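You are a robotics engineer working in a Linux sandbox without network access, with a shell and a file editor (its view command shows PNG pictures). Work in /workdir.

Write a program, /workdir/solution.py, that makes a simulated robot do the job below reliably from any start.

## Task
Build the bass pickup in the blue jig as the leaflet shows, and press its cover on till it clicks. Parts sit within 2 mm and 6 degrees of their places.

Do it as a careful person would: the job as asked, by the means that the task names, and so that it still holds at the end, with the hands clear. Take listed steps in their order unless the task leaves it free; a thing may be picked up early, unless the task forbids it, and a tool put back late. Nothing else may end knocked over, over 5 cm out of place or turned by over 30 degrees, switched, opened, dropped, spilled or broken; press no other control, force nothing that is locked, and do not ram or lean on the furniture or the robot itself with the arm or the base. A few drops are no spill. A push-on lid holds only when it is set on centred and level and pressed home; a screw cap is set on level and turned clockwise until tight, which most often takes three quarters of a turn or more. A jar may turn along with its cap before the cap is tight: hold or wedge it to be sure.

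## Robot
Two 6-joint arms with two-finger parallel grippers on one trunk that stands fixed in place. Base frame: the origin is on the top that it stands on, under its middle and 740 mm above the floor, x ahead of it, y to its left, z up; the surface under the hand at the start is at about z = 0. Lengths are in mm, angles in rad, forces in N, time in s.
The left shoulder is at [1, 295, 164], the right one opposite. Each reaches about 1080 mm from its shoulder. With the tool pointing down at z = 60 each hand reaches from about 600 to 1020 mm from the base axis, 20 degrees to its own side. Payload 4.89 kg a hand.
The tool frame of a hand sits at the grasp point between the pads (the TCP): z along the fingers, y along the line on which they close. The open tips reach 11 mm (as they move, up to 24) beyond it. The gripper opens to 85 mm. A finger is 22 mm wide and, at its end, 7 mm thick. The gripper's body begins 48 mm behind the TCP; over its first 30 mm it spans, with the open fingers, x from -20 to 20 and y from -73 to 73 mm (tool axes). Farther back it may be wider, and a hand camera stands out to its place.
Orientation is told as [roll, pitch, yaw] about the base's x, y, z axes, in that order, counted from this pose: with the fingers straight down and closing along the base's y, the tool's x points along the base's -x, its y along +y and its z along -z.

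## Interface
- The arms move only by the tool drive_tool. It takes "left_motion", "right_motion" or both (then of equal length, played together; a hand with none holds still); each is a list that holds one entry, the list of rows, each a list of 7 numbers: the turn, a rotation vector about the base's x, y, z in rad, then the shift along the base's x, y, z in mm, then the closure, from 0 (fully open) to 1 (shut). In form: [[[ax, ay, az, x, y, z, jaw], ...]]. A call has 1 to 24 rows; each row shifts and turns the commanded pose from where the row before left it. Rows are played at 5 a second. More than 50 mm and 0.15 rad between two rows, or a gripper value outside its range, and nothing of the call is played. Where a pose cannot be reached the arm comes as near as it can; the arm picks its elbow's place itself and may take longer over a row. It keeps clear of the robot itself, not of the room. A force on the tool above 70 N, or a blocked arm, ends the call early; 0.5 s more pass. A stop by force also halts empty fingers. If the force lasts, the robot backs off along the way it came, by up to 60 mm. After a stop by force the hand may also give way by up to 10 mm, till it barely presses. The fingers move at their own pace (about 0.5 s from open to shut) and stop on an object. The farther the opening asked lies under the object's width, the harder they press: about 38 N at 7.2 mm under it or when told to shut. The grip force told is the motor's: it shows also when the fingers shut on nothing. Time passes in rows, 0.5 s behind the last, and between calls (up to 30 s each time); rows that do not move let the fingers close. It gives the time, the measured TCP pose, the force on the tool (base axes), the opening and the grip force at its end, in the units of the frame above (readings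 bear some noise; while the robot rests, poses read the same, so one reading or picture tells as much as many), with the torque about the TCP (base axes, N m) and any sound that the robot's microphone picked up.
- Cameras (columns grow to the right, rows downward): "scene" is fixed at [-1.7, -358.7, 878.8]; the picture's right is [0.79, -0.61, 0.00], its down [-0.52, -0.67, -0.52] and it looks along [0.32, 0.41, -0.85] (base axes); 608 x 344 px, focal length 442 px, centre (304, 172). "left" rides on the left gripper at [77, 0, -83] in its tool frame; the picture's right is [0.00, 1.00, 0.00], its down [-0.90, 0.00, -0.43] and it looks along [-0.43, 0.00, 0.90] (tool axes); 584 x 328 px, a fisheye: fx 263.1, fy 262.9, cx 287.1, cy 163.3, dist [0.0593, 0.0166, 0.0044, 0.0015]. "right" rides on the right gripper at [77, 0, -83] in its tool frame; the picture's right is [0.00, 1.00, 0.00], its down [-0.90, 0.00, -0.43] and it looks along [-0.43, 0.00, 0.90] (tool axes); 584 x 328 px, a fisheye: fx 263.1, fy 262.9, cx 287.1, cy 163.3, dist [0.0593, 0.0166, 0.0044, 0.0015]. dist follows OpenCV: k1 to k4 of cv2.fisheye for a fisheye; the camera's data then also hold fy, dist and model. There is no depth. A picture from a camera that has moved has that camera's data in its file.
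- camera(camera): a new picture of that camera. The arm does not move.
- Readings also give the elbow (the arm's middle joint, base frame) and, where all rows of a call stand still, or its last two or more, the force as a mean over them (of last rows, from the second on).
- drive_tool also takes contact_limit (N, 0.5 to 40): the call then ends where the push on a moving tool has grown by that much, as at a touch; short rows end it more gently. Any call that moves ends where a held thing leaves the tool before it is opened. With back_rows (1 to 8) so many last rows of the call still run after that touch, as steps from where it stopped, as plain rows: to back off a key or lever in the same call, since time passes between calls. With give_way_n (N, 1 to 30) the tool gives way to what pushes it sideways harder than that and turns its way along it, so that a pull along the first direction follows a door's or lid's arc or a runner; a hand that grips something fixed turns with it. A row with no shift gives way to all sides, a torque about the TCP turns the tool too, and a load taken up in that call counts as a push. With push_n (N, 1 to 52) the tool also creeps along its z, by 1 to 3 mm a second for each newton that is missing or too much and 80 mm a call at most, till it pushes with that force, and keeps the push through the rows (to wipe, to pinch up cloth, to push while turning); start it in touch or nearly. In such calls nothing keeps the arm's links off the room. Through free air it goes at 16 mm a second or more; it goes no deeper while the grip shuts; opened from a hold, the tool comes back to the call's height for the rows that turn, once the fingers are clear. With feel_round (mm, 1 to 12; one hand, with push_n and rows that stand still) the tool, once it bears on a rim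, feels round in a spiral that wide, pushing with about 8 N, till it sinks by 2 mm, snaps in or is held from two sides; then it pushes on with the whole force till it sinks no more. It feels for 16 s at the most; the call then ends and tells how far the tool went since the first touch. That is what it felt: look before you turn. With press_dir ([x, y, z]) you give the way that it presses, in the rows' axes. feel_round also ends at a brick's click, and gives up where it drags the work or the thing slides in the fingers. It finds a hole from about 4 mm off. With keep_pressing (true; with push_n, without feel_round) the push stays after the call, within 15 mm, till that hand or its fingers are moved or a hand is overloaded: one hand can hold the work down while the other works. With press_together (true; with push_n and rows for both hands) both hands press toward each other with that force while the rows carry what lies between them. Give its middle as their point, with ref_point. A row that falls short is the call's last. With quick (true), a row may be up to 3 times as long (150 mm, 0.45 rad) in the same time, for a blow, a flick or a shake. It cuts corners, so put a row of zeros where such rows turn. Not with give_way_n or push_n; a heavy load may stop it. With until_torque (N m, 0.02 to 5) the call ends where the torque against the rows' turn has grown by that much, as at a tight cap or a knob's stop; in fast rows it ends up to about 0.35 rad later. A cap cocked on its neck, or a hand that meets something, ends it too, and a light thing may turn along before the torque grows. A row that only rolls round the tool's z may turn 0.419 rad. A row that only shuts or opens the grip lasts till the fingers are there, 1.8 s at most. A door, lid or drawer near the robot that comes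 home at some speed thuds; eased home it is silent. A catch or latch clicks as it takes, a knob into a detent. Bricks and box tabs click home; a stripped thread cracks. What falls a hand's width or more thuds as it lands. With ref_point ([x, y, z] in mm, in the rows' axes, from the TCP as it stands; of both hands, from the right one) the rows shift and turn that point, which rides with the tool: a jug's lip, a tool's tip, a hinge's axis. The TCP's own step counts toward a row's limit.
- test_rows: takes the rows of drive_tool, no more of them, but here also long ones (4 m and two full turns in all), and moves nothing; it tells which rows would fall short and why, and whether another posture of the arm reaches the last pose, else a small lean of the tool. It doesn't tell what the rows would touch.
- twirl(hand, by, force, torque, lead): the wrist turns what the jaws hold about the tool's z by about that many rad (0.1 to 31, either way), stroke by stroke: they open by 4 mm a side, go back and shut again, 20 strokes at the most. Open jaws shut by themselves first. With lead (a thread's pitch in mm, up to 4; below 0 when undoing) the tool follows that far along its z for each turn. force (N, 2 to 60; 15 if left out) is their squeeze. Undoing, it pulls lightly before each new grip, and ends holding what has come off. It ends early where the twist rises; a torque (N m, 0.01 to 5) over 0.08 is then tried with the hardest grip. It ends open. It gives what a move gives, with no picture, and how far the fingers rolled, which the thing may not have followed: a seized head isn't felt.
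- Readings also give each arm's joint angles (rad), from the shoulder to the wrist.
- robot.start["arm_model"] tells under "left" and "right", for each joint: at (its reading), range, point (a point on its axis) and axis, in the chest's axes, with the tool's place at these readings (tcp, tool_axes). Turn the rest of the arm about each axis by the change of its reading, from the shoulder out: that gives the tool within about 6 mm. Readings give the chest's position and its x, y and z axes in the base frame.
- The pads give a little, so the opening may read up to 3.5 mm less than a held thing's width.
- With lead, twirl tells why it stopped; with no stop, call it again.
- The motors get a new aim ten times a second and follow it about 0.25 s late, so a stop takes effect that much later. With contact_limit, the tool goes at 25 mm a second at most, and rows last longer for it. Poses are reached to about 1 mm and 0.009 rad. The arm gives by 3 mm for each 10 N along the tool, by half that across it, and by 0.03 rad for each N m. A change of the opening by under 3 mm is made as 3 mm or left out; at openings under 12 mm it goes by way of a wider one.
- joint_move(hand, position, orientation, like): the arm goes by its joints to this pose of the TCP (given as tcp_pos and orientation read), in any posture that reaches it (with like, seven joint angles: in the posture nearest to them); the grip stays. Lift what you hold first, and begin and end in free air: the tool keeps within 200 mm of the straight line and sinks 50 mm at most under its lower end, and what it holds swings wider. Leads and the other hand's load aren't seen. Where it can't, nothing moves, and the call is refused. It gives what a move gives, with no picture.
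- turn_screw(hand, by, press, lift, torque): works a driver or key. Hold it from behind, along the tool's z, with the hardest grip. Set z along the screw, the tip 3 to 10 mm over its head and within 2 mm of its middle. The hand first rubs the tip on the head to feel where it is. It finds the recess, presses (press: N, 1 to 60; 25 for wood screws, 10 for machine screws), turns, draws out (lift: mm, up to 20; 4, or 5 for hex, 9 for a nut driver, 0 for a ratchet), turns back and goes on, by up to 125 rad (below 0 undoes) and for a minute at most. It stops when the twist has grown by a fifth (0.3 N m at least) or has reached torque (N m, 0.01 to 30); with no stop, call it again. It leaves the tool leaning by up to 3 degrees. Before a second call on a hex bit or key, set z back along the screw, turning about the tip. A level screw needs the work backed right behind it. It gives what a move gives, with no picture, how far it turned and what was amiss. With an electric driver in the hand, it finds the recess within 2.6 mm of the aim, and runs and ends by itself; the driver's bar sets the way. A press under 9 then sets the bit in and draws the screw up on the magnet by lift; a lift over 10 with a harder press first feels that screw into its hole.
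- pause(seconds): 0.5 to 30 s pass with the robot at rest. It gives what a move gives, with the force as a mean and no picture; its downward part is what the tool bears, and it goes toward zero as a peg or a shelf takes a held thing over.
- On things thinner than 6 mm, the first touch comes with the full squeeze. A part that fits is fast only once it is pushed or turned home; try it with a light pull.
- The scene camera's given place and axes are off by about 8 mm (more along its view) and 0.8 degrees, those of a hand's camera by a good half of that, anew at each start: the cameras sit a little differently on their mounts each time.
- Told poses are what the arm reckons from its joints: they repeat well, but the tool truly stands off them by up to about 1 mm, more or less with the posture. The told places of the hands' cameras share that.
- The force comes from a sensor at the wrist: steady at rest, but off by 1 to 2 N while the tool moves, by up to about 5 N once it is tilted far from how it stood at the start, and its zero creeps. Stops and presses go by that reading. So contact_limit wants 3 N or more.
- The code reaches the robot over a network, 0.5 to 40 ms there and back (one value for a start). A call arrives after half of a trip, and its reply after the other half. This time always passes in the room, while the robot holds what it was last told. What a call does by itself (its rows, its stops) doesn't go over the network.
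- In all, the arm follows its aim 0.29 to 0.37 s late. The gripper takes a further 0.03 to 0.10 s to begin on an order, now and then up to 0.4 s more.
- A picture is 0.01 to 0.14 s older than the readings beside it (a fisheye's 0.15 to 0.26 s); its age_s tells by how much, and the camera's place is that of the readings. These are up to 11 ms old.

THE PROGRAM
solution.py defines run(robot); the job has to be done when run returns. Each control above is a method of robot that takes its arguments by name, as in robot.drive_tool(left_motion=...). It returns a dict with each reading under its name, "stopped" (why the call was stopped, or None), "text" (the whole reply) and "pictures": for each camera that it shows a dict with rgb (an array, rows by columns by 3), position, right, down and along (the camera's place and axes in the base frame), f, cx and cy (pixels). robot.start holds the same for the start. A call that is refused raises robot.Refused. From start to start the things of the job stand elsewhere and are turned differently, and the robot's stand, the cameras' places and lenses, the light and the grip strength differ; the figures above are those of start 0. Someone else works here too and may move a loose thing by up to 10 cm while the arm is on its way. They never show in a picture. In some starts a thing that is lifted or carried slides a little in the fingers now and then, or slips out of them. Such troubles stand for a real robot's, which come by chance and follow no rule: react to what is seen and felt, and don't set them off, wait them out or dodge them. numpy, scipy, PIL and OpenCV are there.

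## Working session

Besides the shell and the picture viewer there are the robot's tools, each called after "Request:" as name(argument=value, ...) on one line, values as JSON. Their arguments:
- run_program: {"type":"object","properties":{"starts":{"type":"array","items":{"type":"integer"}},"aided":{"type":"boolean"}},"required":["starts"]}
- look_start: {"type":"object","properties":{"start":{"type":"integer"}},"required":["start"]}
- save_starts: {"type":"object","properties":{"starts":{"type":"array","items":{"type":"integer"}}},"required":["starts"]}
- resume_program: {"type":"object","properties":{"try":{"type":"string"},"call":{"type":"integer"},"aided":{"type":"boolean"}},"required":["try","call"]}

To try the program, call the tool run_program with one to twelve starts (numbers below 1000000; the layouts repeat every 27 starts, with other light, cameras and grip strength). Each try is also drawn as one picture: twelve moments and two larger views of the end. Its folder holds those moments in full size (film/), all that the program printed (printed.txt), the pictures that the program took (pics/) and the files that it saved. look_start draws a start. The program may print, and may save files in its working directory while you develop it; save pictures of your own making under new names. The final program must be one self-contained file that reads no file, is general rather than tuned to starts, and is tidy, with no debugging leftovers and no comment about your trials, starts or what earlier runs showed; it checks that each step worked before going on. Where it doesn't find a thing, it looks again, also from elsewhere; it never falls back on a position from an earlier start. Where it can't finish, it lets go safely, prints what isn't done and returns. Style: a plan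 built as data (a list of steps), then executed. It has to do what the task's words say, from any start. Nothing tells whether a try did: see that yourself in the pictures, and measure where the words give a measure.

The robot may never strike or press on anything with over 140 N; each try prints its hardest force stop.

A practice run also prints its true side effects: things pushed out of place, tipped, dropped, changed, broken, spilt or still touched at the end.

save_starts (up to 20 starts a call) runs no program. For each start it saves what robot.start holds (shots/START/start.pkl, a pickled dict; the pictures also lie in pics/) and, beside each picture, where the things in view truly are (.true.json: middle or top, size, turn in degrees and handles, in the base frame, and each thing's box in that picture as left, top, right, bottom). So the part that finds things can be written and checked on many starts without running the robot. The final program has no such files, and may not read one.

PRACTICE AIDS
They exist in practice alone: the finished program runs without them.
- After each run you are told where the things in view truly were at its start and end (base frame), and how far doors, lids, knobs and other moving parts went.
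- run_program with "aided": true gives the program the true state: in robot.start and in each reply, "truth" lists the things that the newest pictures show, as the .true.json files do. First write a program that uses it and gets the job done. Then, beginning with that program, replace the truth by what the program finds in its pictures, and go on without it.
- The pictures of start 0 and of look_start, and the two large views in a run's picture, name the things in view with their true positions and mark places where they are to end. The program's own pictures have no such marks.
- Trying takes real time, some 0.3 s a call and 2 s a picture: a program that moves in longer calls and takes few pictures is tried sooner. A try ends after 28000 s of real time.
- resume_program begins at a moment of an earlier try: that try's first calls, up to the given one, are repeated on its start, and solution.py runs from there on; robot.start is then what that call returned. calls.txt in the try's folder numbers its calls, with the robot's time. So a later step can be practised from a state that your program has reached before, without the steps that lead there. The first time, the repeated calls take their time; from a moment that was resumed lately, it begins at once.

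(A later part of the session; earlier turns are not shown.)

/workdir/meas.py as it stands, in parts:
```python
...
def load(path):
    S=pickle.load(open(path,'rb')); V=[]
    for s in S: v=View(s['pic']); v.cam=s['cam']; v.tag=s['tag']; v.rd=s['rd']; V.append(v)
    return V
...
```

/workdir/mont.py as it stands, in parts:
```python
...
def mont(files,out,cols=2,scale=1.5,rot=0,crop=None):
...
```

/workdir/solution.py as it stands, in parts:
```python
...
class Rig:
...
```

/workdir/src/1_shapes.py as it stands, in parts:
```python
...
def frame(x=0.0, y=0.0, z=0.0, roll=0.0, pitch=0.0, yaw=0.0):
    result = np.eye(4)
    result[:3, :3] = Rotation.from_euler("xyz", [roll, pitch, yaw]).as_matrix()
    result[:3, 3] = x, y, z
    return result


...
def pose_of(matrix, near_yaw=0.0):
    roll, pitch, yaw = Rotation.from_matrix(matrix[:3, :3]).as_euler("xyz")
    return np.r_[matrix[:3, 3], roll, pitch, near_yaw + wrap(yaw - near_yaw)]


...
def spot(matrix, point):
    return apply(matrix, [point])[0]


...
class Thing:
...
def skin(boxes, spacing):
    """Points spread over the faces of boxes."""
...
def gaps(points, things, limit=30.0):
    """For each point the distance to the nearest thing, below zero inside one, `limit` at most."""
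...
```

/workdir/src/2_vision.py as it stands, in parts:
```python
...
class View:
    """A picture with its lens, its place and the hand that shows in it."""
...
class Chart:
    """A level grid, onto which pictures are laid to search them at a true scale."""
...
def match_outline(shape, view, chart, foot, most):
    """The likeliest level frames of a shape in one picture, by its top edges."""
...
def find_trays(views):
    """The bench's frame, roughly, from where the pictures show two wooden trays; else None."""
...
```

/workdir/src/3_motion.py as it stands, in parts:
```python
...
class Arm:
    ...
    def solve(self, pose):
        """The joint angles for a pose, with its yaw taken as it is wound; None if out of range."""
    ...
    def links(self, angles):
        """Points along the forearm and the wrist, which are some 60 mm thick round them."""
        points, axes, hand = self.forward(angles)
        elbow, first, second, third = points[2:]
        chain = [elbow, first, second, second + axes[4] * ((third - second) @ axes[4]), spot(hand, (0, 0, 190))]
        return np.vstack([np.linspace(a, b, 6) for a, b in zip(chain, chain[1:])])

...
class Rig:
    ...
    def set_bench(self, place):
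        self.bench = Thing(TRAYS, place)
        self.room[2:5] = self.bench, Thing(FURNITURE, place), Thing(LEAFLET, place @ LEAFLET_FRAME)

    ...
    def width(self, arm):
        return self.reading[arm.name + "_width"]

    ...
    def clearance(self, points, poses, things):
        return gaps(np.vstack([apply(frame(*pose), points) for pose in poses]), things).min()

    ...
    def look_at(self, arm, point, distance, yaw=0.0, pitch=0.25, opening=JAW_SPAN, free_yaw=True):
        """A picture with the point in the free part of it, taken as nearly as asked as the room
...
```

```bash
cd /workdir; cat src/3_motion.py; cat t_trays.py; cat dump.py; cat mont.py
```

```text
# ---------------------------------------------------------------- moving the arms

JAW_SPAN = 85.0
ELBOW_MOST = 2.70       # folded farther, an arm meets its own shoulder
UNSEEN_TOP = 42.0       # loose parts that were not noticed stay below this


class Arm:
    """One arm: its joints, its camera, where it was last told to be and what it holds."""

    def __init__(self, name, start):
        self.name = name
        model = start["arm_model"][name]
        chest = frame(*start["chest position"])
        chest[:3, :3] = np.array(start["chest axes"]).T
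        joints = [k for k, axis in enumerate(model["axis"]) if any(axis)]
        self.rest, self.range = np.array(model["at"])[joints], np.array(model["range"])[joints]
        self.range[2, 1] = min(self.range[2, 1], ELBOW_MOST + 0.05)
        self.points = apply(chest, np.array(model["point"])[joints])
        self.axes = unit(np.array(model["axis"])[joints]) @ chest[:3, :3].T
        self.rest_hand = frame(*model["tcp"])
        self.rest_hand[:3, :3] = Rotation.from_matrix(np.array(model["tool_axes"]).T * [-1, 1, -1]).as_matrix()
        self.rest_hand = chest @ self.rest_hand
        self.aim = np.r_[start[name + "_tcp_pos"], start[name + "_orientation"]]
        self.opening = JAW_SPAN
        self.camera = inv(frame(*self.aim)) @ camera_frame(start["pictures"][name])
        self.mount, self.calibrated, self.parked = np.eye(4), False, False
        self.held, self.grip = None, np.eye(4)

    def forward(self, angles):
        """The joints' points and axes, and the hand's frame."""
        turns = Rotation.from_rotvec(self.axes * (angles - self.rest)[:, None]).as_matrix()
        turn, offset, points, axes = np.eye(3), np.zeros(3), [], []
        for point, axis, own in zip(self.points, self.axes, turns):
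            points.append(turn @ point + offset)
            axes.append(turn @ axis)
            turn = turn @ own
            offset = points[-1] - turn @ point
        hand = np.eye(4)
        hand[:3, :3], hand[:3, 3] = turn, offset
        return np.array(points), np.array(axes), hand @ self.rest_hand

    def solve(self, pose):
        """The joint angles for a pose, with its yaw taken as it is wound; None if out of range."""
        goal, angles = frame(*pose), self.rest.copy()
        wrist, rest_wrist = (spot(hand, (0, 0, 240)) - self.points[0] for hand in (goal, self.rest_hand))
        swing = wrap(np.arctan2(wrist[1], wrist[0]) - np.arctan2(rest_wrist[1], rest_wrist[0]))
        angles[0] += swing * self.axes[0, 2]
        angles[-1] += (pose[5] - yaw_of(self.rest_hand) - swing) * self.axes[-1, 2]
        for _ in range(25):
            points, axes, hand = self.forward(angles)
            turn = Rotation.from_matrix(goal[:3, :3] @ hand[:3, :3].T).as_rotvec()
            error = np.r_[goal[:3, 3] - hand[:3, 3], 200 * turn]
            if norm(error) < 1:
                return angles if self.leeway(angles) > 0.05 else None
            rows = np.hstack([np.cross(axes, hand[:3, 3] - points), 200 * axes]).T
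            change = np.linalg.solve(rows.T @ rows + 100 * np.eye(6), rows.T @ error)
            angles = angles + change / max(1, abs(change).max() / 0.4)
        return None

    def leeway(self, angles):
        """How far the joints are from their ends, and the elbow and wrist from lying straight."""
        return min((angles - self.range[:, 0]).min(), (self.range[:, 1] - angles).min(),
                   angles[2] - 0.3, abs(np.sin(angles[4])) - 0.25)

    def links(self, angles):
        """Points along the forearm and the wrist, which are some 60 mm thick round them."""
        points, axes, hand = self.forward(angles)
        elbow, first, second, third = points[2:]
        chain = [elbow, first, second, second + axes[4] * ((third - second) @ axes[4]), spot(hand, (0, 0, 190))]
        return np.vstack([np.linspace(a, b, 6) for a, b in zip(chain, chain[1:])])

    def skin(self, opening):
        """Points on the hand and on what it holds, in the hand's frame."""
        boxes = hand_boxes(opening)
        points = [skin(boxes[:2], 4), skin(boxes[2:], 9)]
        if self.held:
            points.append(apply(self.grip, skin(self.held.shape.boxes, 8)))
        return np.vstack(points)


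def between(first, second, step, turn):
    """Poses from the first (left out) to the second, no farther apart than a step and a turn."""
    change = second - first
    count = max(1, int(np.ceil(max(norm(change[:3]) / step, abs(change[3:]).sum() / turn))))
    return [first + change * k / count for k in range(1, count + 1)]


def rows_through(poses, opening):
    rows = []
    for first, second in zip(poses, poses[1:]):
        turn = Rotation.from_euler("xyz", second[3:]) * Rotation.from_euler("xyz", first[3:]).inv()
        turn = turn.as_rotvec() * (abs(second[3:] - first[3:]).max() > 1e-9)
        rows.append([*map(float, turn), *map(float, second[:3] - first[:3]), 1 - float(opening) / JAW_SPAN])
    return rows


class Rig:
    """The robot, and the room as far as it is known: plans ways through it and drives them."""

    def __init__(self, robot):
        self.robot, self.reading = robot, robot.start
        self.arms = {name: Arm(name, robot.start) for name in ("right", "left")}
        self.bench = None
        self.room = [Thing(BENCH_TOP, np.eye(4)), Thing(TRUNK, np.eye(4))]
        self.loose = []
        self.sounds = []

    def set_bench(self, place):
        self.bench = Thing(TRAYS, place)
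        self.room[2:5] = self.bench, Thing(FURNITURE, place), Thing(LEAFLET, place @ LEAFLET_FRAME)

    def obstacles(self, *but):
        held = [arm.held for arm in self.arms.values()]
        return [thing for thing in self.room + self.loose if thing not in but and thing not in held]

    def pose(self, arm):
        told = frame(*self.reading[arm.name + "_tcp_pos"], *self.reading[arm.name + "_orientation"])
        return pose_of(told, arm.aim[5])

    def force(self, arm):
        return np.array(self.reading[arm.name + "_contact_force"])

    def width(self, arm):
        return self.reading[arm.name + "_width"]

    def drive(self, arm, *goals, step=45.0, turn=0.14, opening=None, settle=0, **options):
        """Go straight from goal to goal. Tells whether the way was gone to its end."""
        arm.opening = arm.opening if opening is None else float(np.clip(opening, 0, JAW_SPAN))
        arm.parked = False
        poses = [arm.aim]
        for goal in goals:
            poses += between(poses[-1], np.array(goal, float), step, turn)
        poses += [poses[-1]] * settle
        while len(poses) > 1:
            part, poses = poses[:25], poses[24:]
            self.reading = self.robot.drive_tool(**{arm.name + "_motion": [rows_through(part, arm.opening)]},
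                                                 **options)
            self.sounds += [text for text in self.reading["text"].splitlines() if "click" in text]
            reached, stopped = self.pose(arm), self.reading["stopped"] or ""
            if "row's line" in stopped:
                dense = np.vstack([np.linspace(a, b, 200) for a, b in zip(part, part[1:])])
                arm.aim = dense[norm((dense - reached) * [1, 1, 1, 50, 50, 50], axis=1).argmin()]
                return False
            if stopped or "out of reach" in self.reading["text"]:
                arm.aim = reached
                return False
            arm.aim = part[-1].copy()
            if norm(self.force(arm)) < 2:
                arm.aim[:3] += 0.2 * (reached - part[-1])[:3]
        return True

    def set_opening(self, arm, opening):
        self.drive(arm, arm.aim, opening=opening)

    def look(self, arm):
        picture = self.robot.camera(camera=arm.name)["pictures"][arm.name]
        return View(picture, arm, self.width(arm))

    def clearance(self, points, poses, things):
        return gaps(np.vstack([apply(frame(*pose), points) for pose in poses]), things).min()

    def reaches(self, arm, pose):
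        """Whether the joints allow a pose with the forearm and wrist clear of the room."""
        angles = arm.solve(pose)
        return angles is not None and gaps(arm.links(angles), self.room, 80.0).min() > 68

    def allowed(self, arm, poses):
        """Whether the robot itself finds every pose of a way in reach."""
        rows = rows_through([arm.aim] + list(poses), arm.opening)
        try:
            return "short" not in self.robot.test_rows(**{arm.name + "_motion": [rows]})["text"]
        except self.robot.Refused:
            return False

    def route(self, arm, goal, opening, then=()):
        """A free way to a goal: up, across (if need be by the middle of the bench) and down."""
        if not all(self.reaches(arm, pose) for pose in (goal, *then)):
            return None
        points, things = arm.skin(max(opening, self.width(arm))), self.obstacles()
        middle = (arm.aim + goal) / 2
        hub = np.r_[self.bench.position[0] + 10, middle[1], 0, 0, 0, middle[5]]
        for height, vias in itertools.product((0, 95, 130, 170, 215), ([], [hub])):
            ends = [np.r_[pose[:2], max(pose[2], height), pose[3:]] for pose in (arm.aim, goal)]
            level = ends[:1] + [raised(via, (ends[0][2] + ends[1][2]) / 2) for via in vias] + ends[1:]
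            across = [pose for a, b in zip(level, level[1:]) for pose in between(a, b, 25, 0.2)]
            lowest = min(apply(frame(*pose), points)[:, 2].min() for pose in ends + across)
            if lowest < UNSEEN_TOP or self.clearance(points, across, things) < 10:
                continue
            if not all(self.reaches(arm, pose) for pose in across[::2]):
                continue
            way = [pose for pose, before in zip(level + [goal], [arm.aim] + level) if norm(pose - before) > 1e-6]
            poses = [arm.aim] + way + list(then)
            if self.allowed(arm, [pose for a, b in zip(poses, poses[1:]) for pose in between(a, b, 200, 0.7)] or [goal]):
                return way or [goal]
        return None

    def travel(self, arm, goal, opening=None, then=()):
        """Go to a goal by a free way, if there is one that also allows the poses after it."""
        opening = arm.opening if opening is None else opening
        self.park(next(other for other in self.arms.values() if other is not arm))
        way = self.route(arm, goal, self.width(arm) if arm.held else opening, then)
        if way is None:
            return False
        if not self.drive(arm, *way, opening=opening, step=35 if arm.held else 48, settle=2):
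            raise Trouble(f"the {arm.name} arm was stopped on its way")
        return True

    def park(self, arm):
        """Lift an arm high up before its own shoulder, where the other one can pass under it."""
        if arm.parked:
            return
        base = arm.points[0]
        goal = np.array([base[0] + 255, base[1] - 135 * np.sign(base[1]), 500, 0, 0, 0])
        here = arm.aim
        low = np.r_[here[:2], max(here[2], 215), here[3:]]
        near = np.r_[goal[:2], low[2], goal[3:]]
        if not self.drive(arm, low, near, goal):
            raise Trouble(f"the {arm.name} arm could not be parked")
        arm.parked = True

    def windings(self, arm, place):
        """The poses of a hand's frame, one for each way to wind the wrist to it."""
        pose = pose_of(place)
        return [pose + [0, 0, 0, 0, 0, turns * 2 * np.pi] for turns in (-1, 0, 1)
                if abs(pose[5] + turns * 2 * np.pi) < 4.7]

    def look_at(self, arm, point, distance, yaw=0.0, pitch=0.25, opening=JAW_SPAN, free_yaw=True):
        """A picture with the point in the free part of it, taken as nearly as asked as the room
        allows; None if it allows nothing."""
        turns = np.arange(-4, 5) * np.pi / 4 if free_yaw else [0]
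        choices = sorted(itertools.product(turns, (0, -0.25, 0.3, -0.55, 0.6), (1, 1.25, 1.6)),
                         key=lambda c: 0.5 * abs(c[0]) + 2 * abs(c[1]) + 2.5 * (c[2] - 1))
        points = arm.skin(opening)
        for turn, lean, farther in choices:
            place = frame(*point, pitch=pitch + lean, yaw=yaw + turn)
            place = place @ frame(*(-arm.camera[:3, 3] - distance * farther * np.array([0.247, 0, -0.969])))
            for pose in sorted(self.windings(arm, place), key=lambda p: abs(p[5] - arm.aim[5])):
                if self.clearance(points, [pose], self.obstacles()) > 12 and self.travel(arm, pose, opening):
                    return self.look(arm)
        return None


import pickle,json
exec(''.join(open(f'src/{f}').read() for f in ('1_shapes.py','2_vision.py','3_motion.py')))
import time
for s in range(27):
    d=pickle.load(open(f'shots/{s}/start.pkl','rb')); arms={n:Arm(n,d) for n in('left','right')}
    V=[View(d['pictures']['scene'])]+[View(d['pictures'][n],arms[n]) for n in arms]
    m=min([t['centre'] for c in('scene','left','right') for t in json.load(open(f'shots/{s}/pics/000_{c}.true.json'))['things'] if 'magnet' in t['name']])
    t=time.time(); b=find_trays(V); print(s,None if b is None else b[:2,3]-[m[0]+100,m[1]-205],end=' ')
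print(time.time()-t)
a=arms['right']; print(a.camera.round(3)); t=time.time()
for p in ([290.3,10.9,55.6,0,0,0],[173,-412,35,0,.8,.07],[173,-412,35,0,.55,.07],[215,340,40,0,0,1.57],[215,340,40,0,0,-1.57],[215,340,40,0,0,4.0]): print(a.solve(np.array(p)))
print(time.time()-t, len(a.skin(20)))
import json,glob,pickle
import numpy as np
for s in range(27):
    seen={}
    for c in ['scene','left','right']:
        for t in json.load(open(f'shots/{s}/pics/000_{c}.true.json'))['things']:
            seen[(t['name'],tuple(t['centre']))]=t
    d=pickle.load(open(f'shots/{s}/start.pkl','rb'))
    m=sorted([t['centre'] for t in seen.values() if 'magnet' in t['name']])
    o=np.array(m[0][:2])-np.array([215,340])
    out=f'{s} off {o.astype(int).tolist()} L{np.round(d["left_tcp_pos"]).astype(int).tolist()} R{np.round(d["right_tcp_pos"]).astype(int).tolist()} '
    P=''
    for k in sorted(seen):
        t=seen[k]; c=np.array(t['centre']); c[:2]-=o; c=c.astype(int).tolist()
        n=t['name'].split()[-1]
        if n=='piece': P+=f" {c[0]},{c[1]}"+(f"^" if c[2]>12 else '')+(f"(t{t['tilt']} y{t['yaw']:.0f} z{c[2]})" if t['tilt'] else '')
        elif (n,c,t['yaw']) in [('baseplate',[410,340,25],-90),('coil',[303,-70,15],-90),('coil',[355,-70,15],-90),('bar',[215,340,18],-90),('bar',[257,340,18],-90),('frame',[297,340,18],-90),('frame',[341,340,18],-90)]: pass
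        else: out+=f"{n}{c} y{t['yaw']:.0f}"+(f" t{t['tilt']} " if t['tilt'] else ' ')
    print(out); print('     ',P)
import sys
from PIL import Image
def mont(files,out,cols=2,scale=1.5,rot=0,crop=None):
    ims=[Image.open(f).convert('RGB') for f in files]
    if crop: ims=[i.crop(crop) for i in ims]
    ims=[i.rotate(rot).resize((int(i.width*scale),int(i.height*scale)),Image.LANCZOS) for i in ims]
    w,h=max(i.width for i in ims),max(i.height for i in ims)
    M=Image.new('RGB',(w*cols,h*((len(ims)+cols-1)//cols)))
    for k,i in enumerate(ims): M.paste(i,(w*(k%cols),h*(k//cols)))
    M.save(out)
```

```bash
cd /workdir; python dump.py; cat solution.py | head -80; cat shots/0/pics/000_scene.true.json | head -40
```

```text
0 off [0, 0] L[368, 126, 350] R[424, -213, 300] jig[310, 135, 17] y-90 
       63,-203 164,-204 187,-120^ 239,27 258,-219 267,27 291,19(t31 y91 z10) 343,22
1 off [50, -50] L[386, 40, 317] R[560, -381, 276] jig[287, 162, 17] y-14 
       146,-214 168,-36 171,-93 272,-83^ 282,-172(t90 y2 z5) 311,-149^ 325,7^ 396,27
2 off [0, 0] L[372, 112, 340] R[362, -141, 315] jig[310, 135, 17] y-90 
       92,-181 165,-38 196,21 243,-162 250,-70^ 262,-218 399,-150^ 399,28
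3 off [50, -50] L[526, 196, 252] R[411, -238, 315] jig[309, 188, 17] y177 
       169,-80 180,-106^ 183,-145^ 225,-169 231,27 277,20(t47 y-105 z9) 323,26 382,28
4 off [50, -200] L[384, -59, 339] R[515, -590, 260] jig[276, 165, 17] y-165 
       123,-212 151,-147 212,31(t90 y180 z5) 243,29 245,-212 281,-199 304,-154^ 338,-169
5 off [50, -50] L[474, 15, 298] R[580, -537, 331] jig[264, 102, 17] y174 
       149,-69 150,-152 185,-191 229,-194 301,8^ 325,-169 435,-153^ 464,-155
6 off [0, 0] L[470, 68, 290] R[392, -269, 339] jig[251, 157, 17] y169 
       118,-201 170,-142 170,-77 183,-194 183,-18^ 293,-168 348,-152^ 352,27
7 off [50, -300] L[475, -2, 274] R[388, -459, 347] jig[335, 145, 17] y-146 
       172,-110(t56 y168 z9) 184,-135^ 218,24 230,-200 264,23 267,-168 272,-57^ 376,-168(t90 y1 z5)
8 off [50, -250] L[474, -34, 267] R[302, -775, 337] jig[253, 146, 17] y107 
       152,-68 157,-107 191,29 203,-178 250,-6^ 263,-213 288,26(t90 y-1 z5) 422,29
9 off [50, -50] L[551, 105, 270] R[397, -260, 352] jig[357, 126, 17] y91 
       155,-100 181,-96^ 187,-40^ 228,-212 269,-168 326,11^ 356,-148^ 377,21
10 off [0, 0] L[367, 127, 337] R[418, -226, 316] jig[250, 140, 17] y126 coil[353, -39, 15] y-96 
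       144,-183 181,6^ 185,-18^ 238,-211 272,-62^ 272,-9^ 283,-218 369,-146^
11 off [50, -50] L[557, 66, 285] R[486, -279, 276] jig[310, 135, 17] y-90 coil[316, -37, 15] y-89 
       171,-117 172,-95(t90 y-24 z5) 220,-184 250,-38^ 260,22 272,-152^ 347,11^ 364,-153^
12 off [50, -50] L[543, 140, 285] R[465, -388, 333] jig[358, 138, 17] y-106 coil[303, -41, 15] y99 
       120,-199 155,-152 175,-193 203,25(t90 y-178 z5) 271,-200 308,-165 341,-161(t47 y-139 z9) 428,-65^
13 off [50, -50] L[386, 39, 325] R[653, -443, 282] jig[310, 135, 17] y-90 
       166,-162 179,-205 180,21 186,-108^ 231,-211 347,29 424,10^ 435,-153^
14 off [-7, 5] L[518, 215, 269] R[518, -214, 282] jig[276, 165, 17] y-10 baseplate[410, 345, 25] y-89 coil[324, -27, 15] y-90 coil[366, -66, 15] y-89 bar[215, 340, 18] y-89 bar[257, 341, 18] y-89 frame[297, 342, 18] y-89 frame[341, 343, 18] y-89 
       160,-68 173,-131 174,11 220,-101^(t16 y55 z18) 261,-69^ 309,-167 325,-119^ 381,-176(t90 y-3 z5)
15 off [0, 0] L[345, 180, 334] R[510, -232, 282] jig[250, 132, 17] y-11 
       154,-61 167,-120 250,-70^ 263,-184 291,7^ 301,-167 347,7^ 392,29
16 off [0, 0] L[383, 61, 351] R[390, -270, 353] jig[310, 135, 17] y-90 coil[343, -134, 15] y89 
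       180,30 193,-166 226,30 227,-162 260,-219 280,-169 344,12^ 427,-153^
17 off [0, 0] L[376, 97, 300] R[394, -264, 337] jig[310, 135, 17] y-90 
       79,-210 83,-177 168,28 170,-151 234,-169 273,-38^ 349,34(t90 y179 z5) 378,27
18 off [0, 0] L[524, 201, 266] R[352, -164, 335] jig[310, 135, 17] y-90 baseplate[449, 416, 18] y-13 
       148,-131 153,-82 154,-52 233,-215 244,24 250,-70^ 315,-161 329,25(t90 y-180 z5)
19 off [0, 0] L[367, 127, 340] R[410, -240, 310] jig[310, 135, 17] y-90 baseplate[443, 404, 20] y17 t9 
       149,-63 168,-168 180,26 186,-35^ 211,-71^(t20 y-9 z18) 269,-183 320,-150^ 393,25
20 off [50, -50] L[387, 36, 308] R[404, -248, 317] jig[257, 135, 17] y47 baseplate[455, 428, 17] y140 t12 
       73,-175 145,-175 148,-134 190,-206 210,-38^ 280,5^ 334,-163 375,25
21 off [50, -50] L[545, 132, 290] R[641, -426, 280] jig[269, 142, 17] y125 
       157,-77 179,-213 231,34(t90 y-177 z5) 238,-164 261,20(t39 y95 z10) 266,-193 296,7^ 401,-150^
22 off [50, -50] L[469, 74, 323] R[478, -383, 258] jig[271, 157, 17] y-4 
       156,-207 167,-65 167,5(t90 y91 z5) 223,-178 247,-213 297,12^ 333,-148^ 336,26
23 off [0, 0] L[387, 39, 306] R[383, -282, 318] jig[298, 140, 17] y67 
       153,-198 158,-81 184,-30^ 198,-199 283,-162(t54 y109 z9) 312,-170 340,-163 417,28
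24 off [0, 0] L[524, 201, 290] R[471, -305, 254] jig[278, 138, 17] y73 baseplate[466, 394, 18] y178 t8 
       150,-63 173,3 186,-39^ 189,-160 209,-196 272,-198 294,-168 313,19(t35 y30 z10)
25 off [0, 0] L[346, 176, 348] R[534, -172, 287] jig[310, 135, 17] y-90 
       161,-129(t90 y115 z5) 168,-167 185,14^ 186,-65^ 239,30 250,-70^ 250,-6^ 297,-153^
26 off [0, 0] L[381, 74, 301] R[396, -263, 321] jig[310, 135, 17] y-90 
       121,-186 173,-58 173,28 174,-23 212,-189 248,-213 250,-70^ 300,14^
import numpy as np, pickle, time
from scipy.spatial.transform import Rotation as Rot
DOWN = np.diag([-1.0, 1.0, -1.0])
CAM_AT=np.array([77.0,0,-83])
def rpy_R(o): return Rot.from_euler('xyz', o).as_matrix() @ DOWN
class Rig:
    def __init__(s, robot):
        s.r = robot; s.last = robot.start; s.jaw = {'left':0.0,'right':0.0}; s.shots=[]
        s.cmd={h:s.pose(h) for h in ('left','right')}
    def pose(s, h): return np.array(s.last[h+'_tcp_pos'],float), rpy_R(s.last[h+'_orientation'])
    def rows(s, h, p, R, jaw=None, step=45, astep=0.14):
        p0,R0 = s.cmd[h]
        d = np.array(p,float)-p0; w = Rot.from_matrix(R@R0.T).as_rotvec()
        if np.linalg.norm(w)<1e-6: w=w*0
        n = max(1,int(np.ceil(max(np.linalg.norm(d)/step, np.linalg.norm(w)/astep))))
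        if jaw is not None: s.jaw[h]=jaw
        return [list(map(float,[*(w/n),*(d/n),s.jaw[h]])) for _ in range(n)]
    def go(s, h, p, o, jaw=None, step=45, **kw):
        R = rpy_R(o) if np.ndim(o)==1 else o
        rows = s.rows(h,p,R,jaw,step)
        s.cmd[h]=(np.array(p,float),R)
        while rows:
            s.last = s.r.drive_tool(**{h+'_motion':[rows[:24]]}, **kw); rows=rows[24:]
            if s.last['stopped'] or 'out of reach' in s.last['text']:
                print('STOP', p, s.last['stopped'], [l for l in s.last['text'].split('\n') if 'reach' in l]); s.cmd[h]=s.pose(h); break
        return s.last
    def view(s,h,target,dist,yaw,pitch=0.0,ahead=0.2,tag=''):
        R=rpy_R([0,pitch,yaw]); ray=np.array([-np.sin(ahead),0,np.cos(ahead)])
        p=np.array(target,float)-R@(CAM_AT+ray*dist)
        s.go(h,p,R); s.last=s.r.pause(seconds=0.5); s.shot(h,tag)
    def shot(s, cam, tag=''):
        r = s.r.camera(camera=cam)
        s.shots.append(dict(tag=tag, cam=cam, pic=r['pictures'][cam], rd={k:v for k,v in s.last.items() if k not in('pictures',)}, truth=r.get('truth')))
        return r
    def save(s): pickle.dump(s.shots, open('shots.pkl','wb'))
def run(robot):
    g=Rig(robot)
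    g.go('left',[330,135,200],[0,0,0]); g.go('left',[330,500,200],[0,0,0])
    g.go('right',[330,-250,200],[0,0,0])
    def test(h,p,yaw,tilt):
        R=rpy_R([0,tilt,yaw]); p=np.array(p,float); p0,R0=g.cmd[h]
        up=p-R[:,2]*60
        rows=[[0,0,yaw,0,0,0,.7],[*Rot.from_matrix(R@rpy_R([0,0,yaw]).T).as_rotvec(),0,0,0,.7],[0,0,0,*(up+[0,0,40]-p0),.7],[0,0,0,0,0,-40,.7],[0,0,0,*(p-up),.7]]
        r=robot.test_rows(**{h+'_motion':[[list(map(float,x)) for x in rows]]}); return r
    print(test('right',[173,-412,35],0,0))
    for p in ([63,-203],[173,-412],[222,-410],[280,-500],[207,-357],[253,-428],[73,-175],[120,-200]):
        az=np.arctan2(p[1]+420,p[0]-60)
        for name,yaw,tilt in [('v',az+np.pi,0),('v',az+np.pi/2,0),('v',az,0)]+[(f'out{t}',az+np.pi+d,-t) for t in (.3,.55) for d in (-.6,0,.6)]+[(f'in{t}',az,t) for t in (.3,.55,.8)]:
            yaw=(yaw-.7+np.pi)%(2*np.pi)-np.pi+.7
            t=test('right',[*p,35],yaw,tilt)['text']; print(p,name,round(yaw,2),t.replace('right hand would fall short: ','').replace(' (1 is at the shoulder)','').replace('the arm would meet','')[:110])
    g.go('right',[330,-250,200],[0,0,1.57]); g.view('right',[50,0,50],300,2.4,-0.3,.3,'stand')
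    g.view('right',[50,0,50],300,1.9,-0.5,.3,'stand')
    g.go('right',[330,-250,200],[0,0,1.0]);g.go('right',[330,-600,200],[0,0,0])
    g.go('left',[330,135,200],[0,0,0])
    for p in ([63,-203],[173,-412],[222,-410],[280,-500],[207,-357],[253,-428],[73,-175],[120,-200]):
        for yaw,tilt in [(-1.57,0),(-3.14,0),(-1.57,-.3),(-1.57,-.55)]:
            t=test('left',[*p,35],yaw,tilt)['text']; print('L',p,tilt,round(yaw,2),t.replace('left hand would fall short: ','').replace(' (1 is at the shoulder)','').replace('the arm would meet','')[:90])
    g.save()
{"time_s": 0.0, "things": [{"name": "blue pickup jig", "centre": [310.0, 135.0, 17.0], "size": [170.0, 100.0, 34.0], "yaw": -90.0, "tilt": 0, "foot_top_z": [0.0, 34.0], "box": [242, 111, 319, 183]}, {"name": "brass baseplate", "centre": [410.0, 340.0, 25.0], "size": [124.0, 58.0, 20.0], "yaw": -90.0, "tilt": 0, "foot_top_z": [15.0, 36.0], "box": [242, 54, 287, 93]}, {"name": "white spacer frame", "centre": [297.0, 340.0, 18.0], "size": [114.0, 24.0, 6.0], "yaw": -90.0, "tilt": 0, "foot_top_z": [15.0, 21.0], "box": [211, 76, 244, 110]}, {"name": "grey magnet bar", "centre": [215.0, 340.0, 18.0], "size": [88.0, 12.0, 6.0], "yaw": -90.0, "tilt": 0, "foot_top_z": [15.0, 21.0], "box": [188, 96, 211, 122]}, {"name": "copper-wound coil", "centre": [303.0, -70.0, 15.0], "size": [114.0, 24.0, 13.0], "yaw": -90.0, "tilt": 0, "foot_top_z": [8.0, 21.0], "box": [312, 187, 355, 233]}, {"name": "white spacer frame", "centre": [341.0, 340.0, 18.0], "size": [114.0, 24.0, 6.0], "yaw": -90.0, "tilt": 0, "foot_top_z": [15.0, 21.0], "box": [226, 69, 259, 101]}, {"name": "grey magnet bar", "centre": [257.0, 340.0, 18.0], "size": [88.0, 12.0, 6.0], "yaw": -90.0, "tilt": 0, "foot_top_z": [15.0, 21.0], "box": [203, 88, 225, 113]}, {"name": "copper-wound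 coil", "centre": [355.0, -70.0, 15.0], "size": [114.0, 24.0, 13.0], "yaw": -90.0, "tilt": 0, "foot_top_z": [8.0, 21.0], "box": [330, 175, 373, 219]}, {"name": "steel pole piece", "centre": [239.0, 27.0, 10.0], "size": [10.0, 10.0, 19.0], "yaw": 98.0, "tilt": 0, "foot_top_z": [0.0, 19.0], "box": [280, 191, 285, 199]}, {"name": "steel pole piece", "centre": [267.0, 27.0, 10.0], "size": [10.0, 10.0, 19.0], "yaw": 48.0, "tilt": 0, "foot_top_z": [0.0, 19.0], "box": [290, 184, 295, 192]}, {"name": "steel pole piece", "centre": [63.0, -203.0, 10.0], "size": [10.0, 10.0, 19.0], "yaw": -16.0, "tilt": 0, "foot_top_z": [0.0, 19.0]}, {"name": "steel pole piece", "centre": [187.0, -120.0, 18.0], "size": [10.0, 10.0, 19.0], "yaw": -76.0, "tilt": 0, "foot_top_z": [8.0, 27.0], "box": [302, 255, 307, 262]}, {"name": "steel pole piece", "centre": [258.0, -219.0, 10.0], "size": [10.0, 10.0, 19.0], "yaw": 32.0, "tilt": 0, "foot_top_z": [0.0, 19.0], "box": [360, 273, 365, 280]}, {"name": "steel pole piece", "centre": [291.0, 19.0, 10.0], "size": [10.0, 10.0, 19.0], "yaw": 91.0, "tilt": 31, "foot_top_z": [-1.0, 21.0]}, {"name": "steel pole piece", "centre": [343.0, 22.0, 10.0], "size": [10.0, 10.0, 19.0], "yaw": -42.0, "tilt": 0, "foot_top_z": [0.0, 19.0]}, {"name": "steel pole piece", "centre": [164.0, -204.0, 10.0], "size": [10.0, 10.0, 19.0], "yaw": 15.0, "tilt": 0, "foot_top_z": [0.0, 19.0], "box": [319, 296, 324, 303]}]}
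```

View /workdir/start0/pics/000_scene.png

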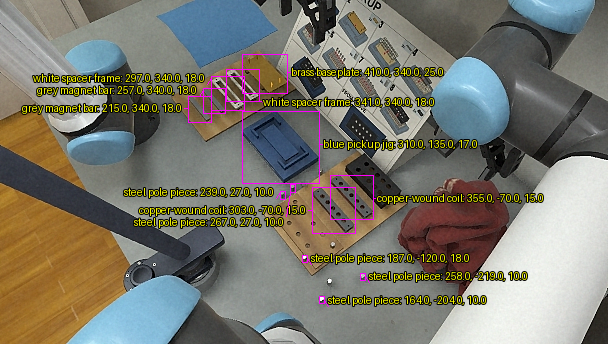

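```bash
cd /workdir; ls v | head -80; ls runs; ls runs/003_start0/pics | head -40; cat runs/005_start0/printed.txt | head -20
```

```text
a.png
b.png
c.png
left.png
m0.png
m1.png
m2.png
right.png
scene.png
t0.png
t1.png
t2.png
t3.png
003_start0
004_start0
005_start0
006_start0
000_left.json
000_left.png
000_right.json
000_right.png
000_scene.json
000_scene.png
002_left.json
002_left.png
004_left.json
004_left.png
006_left.json
006_left.png
009_left.json
009_left.png
011_left.json
011_left.png
013_left.json
013_left.png
018_left.json
018_left.png
020_left.json
020_left.png
022_left.json
022_left.png
026_right.json
026_right.png
028_right.json
028_right.png
030_right.json
030_right.png
033_right.json
033_right.png
035_right.json
035_right.png
037_right.json
037_right.png
039_right.json
039_right.png
STOP [344.84033461 340.         101.41582816] None ["left hand out of reach, approached as far as the arm can: row 3 (row 3: the arm would meet the robot's body; short by 10.0 mm and 0.07 rad)"]
STOP [320.         399.0674241   55.65252935] None ["left hand out of reach, approached as far as the arm can: row 12 (row 12: the arm would meet the robot's body; short by 4.0 mm and 0.14 rad)"]
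STOP [414.70232147 100.         310.02786587] stopped in row 4 (right hand): the arm was blocked; the commanded pose is now the measured one []
```

```bash
cd /workdir; python -c "
from mont import mont
import glob
f=sorted(glob.glob('runs/003_start0/pics/0[0-9][1-9]_*.png')+glob.glob('runs/003_start0/pics/0[1-9]0_*.png'))
print(f)
mont(f,'v/a.png',4,0.8)
"
```

```text
['runs/003_start0/pics/002_left.png', 'runs/003_start0/pics/004_left.png', 'runs/003_start0/pics/006_left.png', 'runs/003_start0/pics/009_left.png', 'runs/003_start0/pics/011_left.png', 'runs/003_start0/pics/013_left.png', 'runs/003_start0/pics/018_left.png', 'runs/003_start0/pics/020_left.png', 'runs/003_start0/pics/022_left.png', 'runs/003_start0/pics/026_right.png', 'runs/003_start0/pics/028_right.png', 'runs/003_start0/pics/030_right.png', 'runs/003_start0/pics/033_right.png', 'runs/003_start0/pics/035_right.png', 'runs/003_start0/pics/037_right.png', 'runs/003_start0/pics/039_right.png']
```

View /workdir/v/a.png

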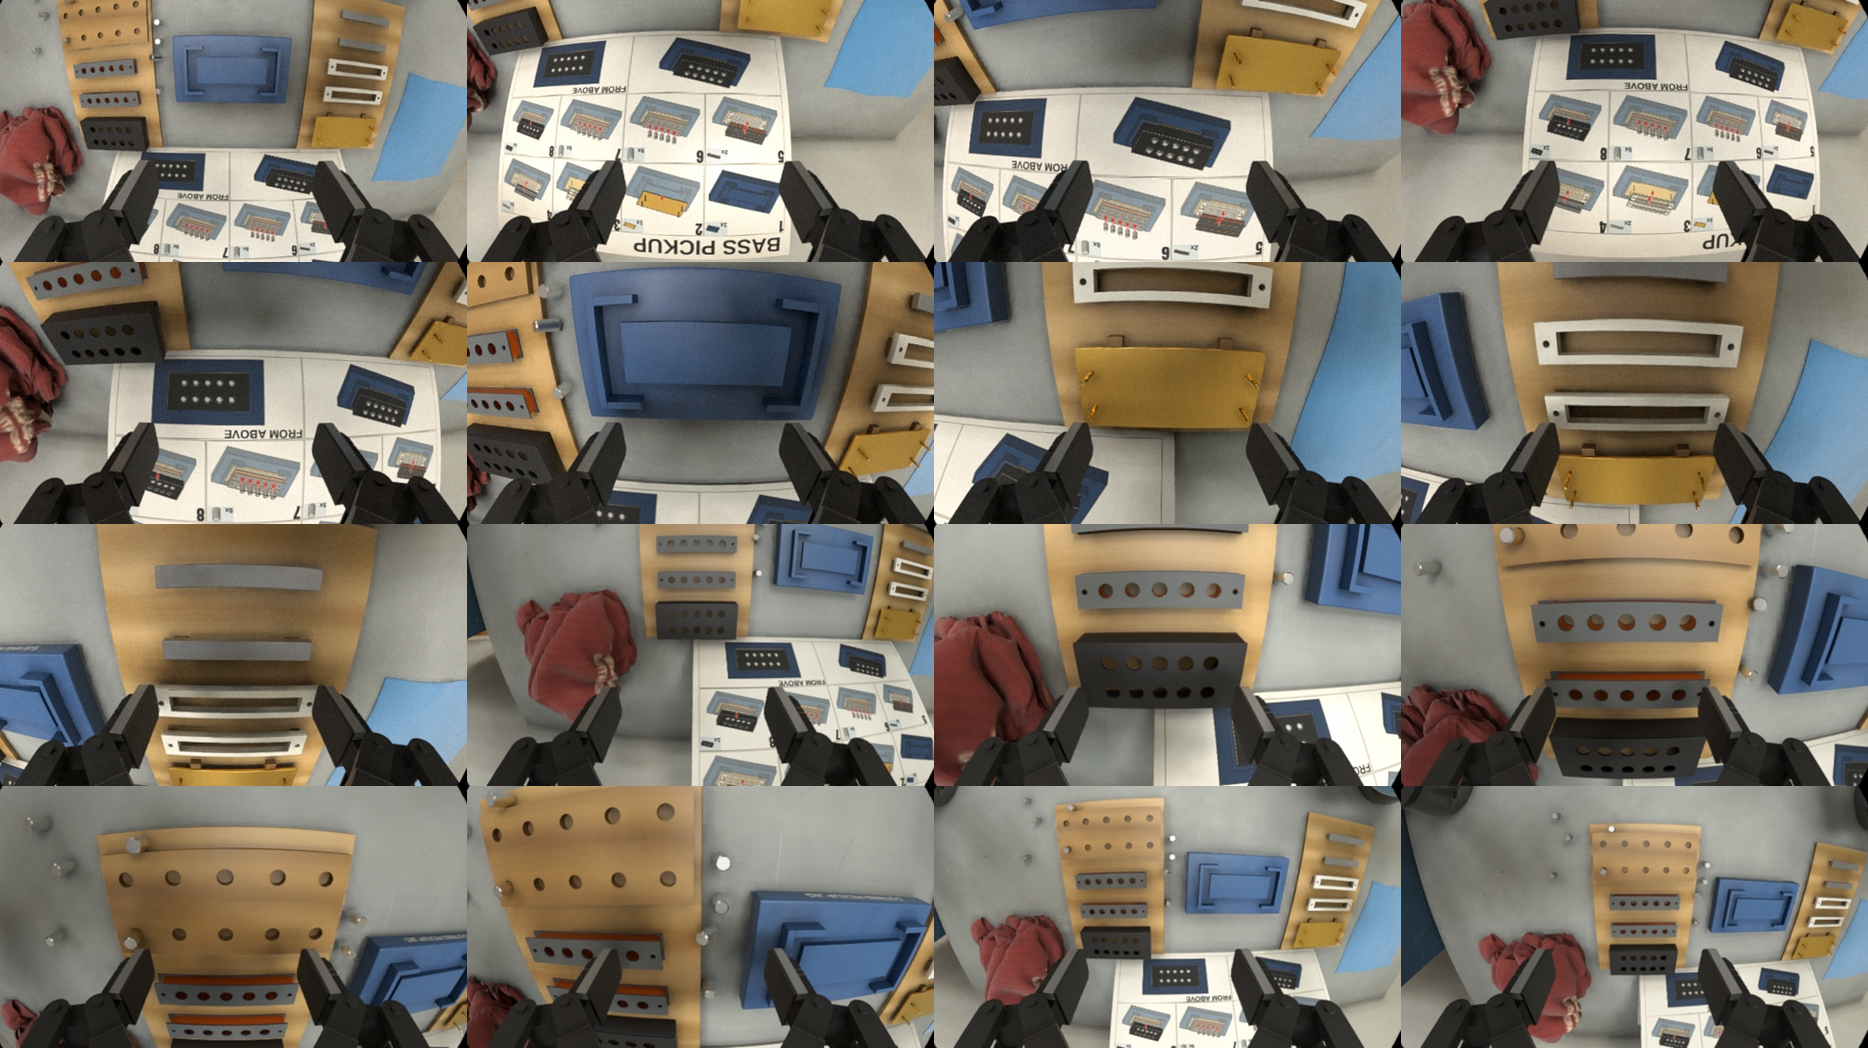

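```bash
cd /workdir; cat runs/003_start0/pics/002_left.json; echo; cat runs/003_start0/calls.txt | head -8; df -h . | tail -1; cat > build.py <<'EOF'
"""python build.py [devfile.py ...] : concatenates src into solution.py (with dev files appended)."""
import sys,glob
def source(): return '\n\n'.join(open(f).read().strip('\n')+'\n' for f in sorted(glob.glob('/workdir/src/[0-9]_*.py')))
if __name__=='__main__':
    s=source()+''.join('\n\n'+open(f).read() for f in sys.argv[1:])
    compile(s,'solution.py','exec'); open('/workdir/solution.py','w').write(s); print(len(s.splitlines()),'lines')
EOF
cat > dev_collect.py <<'EOF'
import pickle, time
LOG=[]
_look=Rig.look
def look(self,arm):
    v=_look(self,arm); LOG.append((TAG[0],arm.name,self.width(arm))); return v
Rig.look=look
TAG=['']
def run(robot):
    t0=time.process_time()
    rig=Rig(robot); arm=rig.arms['right']; pics=robot.start['pictures']
    place=find_trays([View(pics['scene'])]+[View(pics[n],a) for n,a in rig.arms.items()])
    rig.set_bench(place)
    def go(tag,p,d,yaw,pitch):
        TAG[0]=tag
        v=rig.look_at(arm,p,d,yaw,pitch)
        if v is None: print('no view',tag,p)
        return v
    B=lambda x,y,z=8: spot(rig.bench.frame,(x,y,z))
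    v=go('over',B(0,0),300,0,.25)
    c=match_outline(JIG,v,Chart(B(0,0)[:2],(200,200),1.5),0,3)
    jig=Thing(JIG,c[0][1]); rig.loose.append(jig)
    print('jig',[(round(float(m),2),pose_of(f).round(2).tolist()) for m,f in c])
    for yaw,pitch,d in ((0,0,190),(-.9,.5,190),(-1.9,.1,170),(-2.6,.4,190),(.9,.5,190),(1.9,.1,170)):
        go('cal',jig.position+[0,0,25],d,yaw,pitch)
    for x,y,d,yaw,pitch in ((-60,205,210,0,.25),(30,190,210,-.8,.1),(100,240,230,-1.6,.1),(60,205,230,0,-.2)):
        go('left',B(x,y),d,yaw,pitch)
    for x,y,d,yaw,pitch in ((70,-130,210,0,0),(-30,-130,200,0,.25),(-130,-130,200,0,.25),(-140,-220,200,0,.25),(-210,-320,220,0,.5),(-120,-320,200,0,.25),(-20,-300,210,0,.0),(-20,-220,200,0,.1),(80,-250,230,0,-.2)):
        go('right',B(x,y),d,yaw,pitch)
    start={k:v for k,v in robot.start.items() if k!='pictures'}
    pickle.dump(dict(log=LOG,start=start,bench=place,jig=jig.frame),open('log.pkl','wb'))
    print('cpu',time.process_time()-t0,'time',rig.reading['time'])
EOF
python build.py dev_collect.py
```

```text
{"position": [253.8, 134.1, 333.6], "right": [-0.0033, 1.0, 0.0071], "down": [0.9026, 0.0, 0.4306], "along": [0.4306, 0.0078, -0.9025], "f": 263.1, "cx": 287.1, "cy": 163.3, "fy": 262.9, "dist": [0.0593, 0.0166, 0.0044, 0.0015], "model": "fisheye", "age_s": 0.196}
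1 1.3 s drive_tool
2 1.4 s camera
3 2.9 s drive_tool
4 2.9 s camera
5 4.2 s drive_tool
6 4.3 s camera
7 6.0 s drive_tool
8 6.0 s camera
/dev/vda        252G  1.6G   80G   2% /
880 lines
```

Request:
run_program(starts=[0,7])

```text
start 0: the program crashed; ended at 3 s after 1 calls; force stops 0; side effects: none; picture: runs/007_start0/film.png
truly, at the start (base frame, mm): blue pickup jig middle [310.0, 135.0, 17.0], turned -90.0 degrees; brass baseplate middle [410.0, 340.0, 25.0], turned -90.0 degrees; white spacer frame middle [297.0, 340.0, 18.0], turned -90.0 degrees; grey magnet bar middle [215.0, 340.0, 18.0], turned -90.0 degrees; copper-wound coil middle [303.0, -70.0, 15.0], turned -90.0 degrees; white spacer frame middle [341.0, 340.0, 18.0], turned -90.0 degrees; grey magnet bar middle [257.0, 340.0, 18.0], turned -90.0 degrees; copper-wound coil middle [355.0, -70.0, 15.0], turned -90.0 degrees; steel pole piece middle [239.0, 27.0, 10.0], turned 98.0 degrees; steel pole piece middle [267.0, 27.0, 10.0], turned 48.0 degrees; steel pole piece middle [63.0, -203.0, 10.0], turned -16.0 degrees; steel pole piece middle [187.0, -120.0, 18.0], turned -76.0 degrees; steel pole piece middle [258.0, -219.0, 10.0], turned 32.0 degrees; steel pole piece middle [291.0, 19.0, 10.0], turned 91.0 degrees; steel pole piece middle [343.0, 22.0, 10.0], turned -42.0 degrees; steel pole piece middle [164.0, -204.0, 10.0], turned 15.0 degrees
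truly, at the end (base frame, mm): blue pickup jig middle [310.0, 135.0, 17.0], turned -90.0 degrees; brass baseplate middle [410.0, 340.0, 25.0], turned -90.0 degrees; white spacer frame middle [297.0, 340.0, 18.0], turned -90.0 degrees; grey magnet bar middle [215.0, 340.0, 18.0], turned -90.0 degrees; copper-wound coil middle [303.0, -70.0, 15.0], turned -90.0 degrees; white spacer frame middle [341.0, 340.0, 18.0], turned -90.0 degrees; grey magnet bar middle [257.0, 340.0, 18.0], turned -90.0 degrees; copper-wound coil middle [355.0, -70.0, 15.0], turned -90.0 degrees; steel pole piece middle [239.0, 27.0, 10.0], turned 98.0 degrees; steel pole piece middle [267.0, 27.0, 10.0], turned 48.0 degrees; steel pole piece middle [63.0, -203.0, 10.0], turned -16.0 degrees; steel pole piece middle [187.0, -120.0, 18.0], turned -76.0 degrees; steel pole piece middle [258.0, -219.0, 10.0], turned 32.0 degrees; steel pole piece middle [291.0, 19.0, 10.0], turned 91.0 degrees; steel pole piece middle [343.0, 22.0, 10.0], turned -42.0 degrees; steel pole piece middle [164.0, -204.0, 10.0], turned 15.0 degrees
no view over [320. 140.   8.]
Traceback (most recent call last):
  File "solution.py", line 869, in run
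    c=match_outline(JIG,v,Chart(B(0,0)[:2],(200,200),1.5),0,3)
  File "solution.py", line 573, in match_outline
    image, clear = chart.lay(view, foot + top)
                   ~~~~~~~~~^^^^^^^^^^^^^^^^^^
  File "solution.py", line 547, in lay
    clear = view.shows(coarse.reshape(-1, 3), things).reshape(coarse.shape[:2])
            ^^^^^^^^^^
AttributeError: 'NoneType' object has no attribute 'shows'

start 7: the program ran to its end; ended at 55 s after 62 calls; force stops 0; side effects: none; picture: runs/007_start7/film.png
truly, at the start (base frame, mm): blue pickup jig middle [385.0, -155.0, 17.0], turned -146.0 degrees; brass baseplate middle [460.0, 40.0, 25.0], turned -90.0 degrees; white spacer frame middle [347.0, 40.0, 18.0], turned -90.0 degrees; grey magnet bar middle [265.0, 40.0, 18.0], turned -90.0 degrees; copper-wound coil middle [353.0, -370.0, 15.0], turned -90.0 degrees; white spacer frame middle [391.0, 40.0, 18.0], turned -90.0 degrees; grey magnet bar middle [307.0, 40.0, 18.0], turned -90.0 degrees; copper-wound coil middle [405.0, -370.0, 15.0], turned -90.0 degrees; steel pole piece middle [268.0, -276.0, 10.0], turned -128.0 degrees; steel pole piece middle [322.0, -357.0, 18.0], turned -84.0 degrees; steel pole piece middle [280.0, -500.0, 10.0], turned 166.0 degrees; steel pole piece middle [317.0, -468.0, 10.0], turned -168.0 degrees; steel pole piece middle [234.0, -435.0, 18.0], turned 15.0 degrees; steel pole piece middle [426.0, -468.0, 5.0], turned 1.0 degrees; steel pole piece middle [314.0, -277.0, 10.0], turned 118.0 degrees; steel pole piece middle [222.0, -410.0, 9.0], turned 168.0 degrees
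truly, at the end (base frame, mm): blue pickup jig middle [385.0, -155.0, 17.0], turned -146.0 degrees; brass baseplate middle [460.0, 40.0, 25.0], turned -90.0 degrees; white spacer frame middle [347.0, 40.0, 18.0], turned -90.0 degrees; grey magnet bar middle [265.0, 40.0, 18.0], turned -90.0 degrees; copper-wound coil middle [353.0, -370.0, 15.0], turned -90.0 degrees; white spacer frame middle [391.0, 40.0, 18.0], turned -90.0 degrees; grey magnet bar middle [307.0, 40.0, 18.0], turned -90.0 degrees; copper-wound coil middle [405.0, -370.0, 15.0], turned -90.0 degrees; steel pole piece middle [268.0, -276.0, 10.0], turned -128.0 degrees; steel pole piece middle [322.0, -357.0, 18.0], turned -84.0 degrees; steel pole piece middle [280.0, -500.0, 10.0], turned 166.0 degrees; steel pole piece middle [317.0, -468.0, 10.0], turned -168.0 degrees; steel pole piece middle [234.0, -435.0, 18.0], turned 15.0 degrees; steel pole piece middle [426.0, -468.0, 5.0], turned 1.0 degrees; steel pole piece middle [314.0, -277.0, 10.0], turned 118.0 degrees; steel pole piece middle [222.0, -410.0, 9.0], turned 168.0 degrees
jig [(0.7, [386.5, -151.5, 0.0, 0.0, 0.0, 0.6]), (0.31, [355.0, -322.5, 0.0, 0.0, 0.0, 3.06]), (0.29, [343.0, 3.0, 0.0, 0.0, 0.0, 0.0])]
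cpu 0.8537446759999998 time 55.2
```

```bash
cd /workdir; cat > off.py <<'EOF'
"""offline helpers"""
import pickle,json,glob,time,sys
import build
from PIL import Image
exec(build.source())
np.set_printoptions(suppress=True,precision=2,linewidth=160)
def load_pic(path):
    p=json.load(open(path[:-4]+'.json')); p['rgb']=np.array(Image.open(path).convert('RGB')); return p
class Fake:
    class Refused(Exception): pass
    def __init__(s,start):
        s.start=start; s.rd=dict(start); s.rd['text']=''; s.rd['stopped']=None
    def test_rows(s,**k): return {'text':''}
    def drive_tool(s,**k):
        for n in('left','right'):
            for r in k.get(n+'_motion',[[]])[0]:
                F=frame(*s.rd[n+'_tcp_pos'],*s.rd[n+'_orientation']); F[:3,3]+=r[3:6]; F[:3,:3]=Rotation.from_rotvec(r[:3]).as_matrix()@F[:3,:3]
                p=pose_of(F); s.rd[n+'_tcp_pos']=p[:3]; s.rd[n+'_orientation']=p[3:]; s.rd[n+'_width']=85*(1-r[6])
        return dict(s.rd)
def truth(s):
    seen={}
    for c in ['scene','left','right']:
        for t in json.load(open(f'shots/{s}/pics/000_{c}.true.json'))['things']: seen[(t['name'],tuple(t['centre']))]=t
    return list(seen.values())
EOF
cat > t1.py <<'EOF'
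from off import *
for s in range(27):
    d=pickle.load(open(f'shots/{s}/start.pkl','rb')); rig=Rig(Fake(d)); arm=rig.arms['right']; pics=d['pictures']
    rig.set_bench(find_trays([View(pics['scene'])]+[View(pics[n],a) for n,a in rig.arms.items()]))
    print(s,[(n,gaps(a.links(a.solve(a.aim)),rig.room,180.).min().round(),rig.clearance(a.skin(85),[a.aim],rig.room).round()) for n,a in rig.arms.items()],end=' ')
EOF
python t1.py | sed 's/np.float64//g'
```

```text
0 [('right', (36.0), (30.0)), ('left', (93.0), (30.0))] 1 [('right', (27.0), (30.0)), ('left', (113.0), (30.0))] 2 [('right', (94.0), (30.0)), ('left', (83.0), (30.0))] 3 [('right', (84.0), (30.0)), ('left', (51.0), (30.0))] 4 [('right', (43.0), (30.0)), ('left', (94.0), (30.0))] 5 [('right', (-28.0), (30.0)), ('left', (26.0), (30.0))] 6 [('right', (53.0), (30.0)), ('left', (12.0), (30.0))] 7 [('right', (126.0), (30.0)), ('left', (50.0), (30.0))] 8 [('right', (180.0), (30.0)), ('left', (45.0), (30.0))] 9 [('right', (98.0), (30.0)), ('left', (33.0), (30.0))] 10 [('right', (32.0), (30.0)), ('left', (83.0), (30.0))] 11 [('right', (33.0), (30.0)), ('left', (17.0), (30.0))] 12 [('right', (40.0), (30.0)), ('left', (18.0), (30.0))] 13 [('right', (21.0), (30.0)), ('left', (124.0), (30.0))] 14 [('right', (21.0), (30.0)), ('left', (34.0), (30.0))] 15 [('right', (21.0), (30.0)), ('left', (105.0), (30.0))] 16 [('right', (45.0), (30.0)), ('left', (52.0), (30.0))] 17 [('right', (56.0), (30.0)), ('left', (74.0), (30.0))] 18 [('right', (108.0), (30.0)), ('left', (38.0), (30.0))] 19 [('right', (41.0), (30.0)), ('left', (82.0), (30.0))] 20 [('right', (110.0), (30.0)), ('left', (128.0), (30.0))] 21 [('right', (23.0), (30.0)), ('left', (13.0), (30.0))] 22 [('right', (51.0), (30.0)), ('left', (31.0), (30.0))] 23 [('right', (57.0),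 (30.0)), ('left', (53.0), (30.0))] 24 [('right', (49.0), (30.0)), ('left', (13.0), (30.0))] 25 [('right', (16.0), (30.0)), ('left', (109.0), (30.0))] 26 [('right', (54.0), (30.0)), ('left', (69.0), (30.0))] 
```

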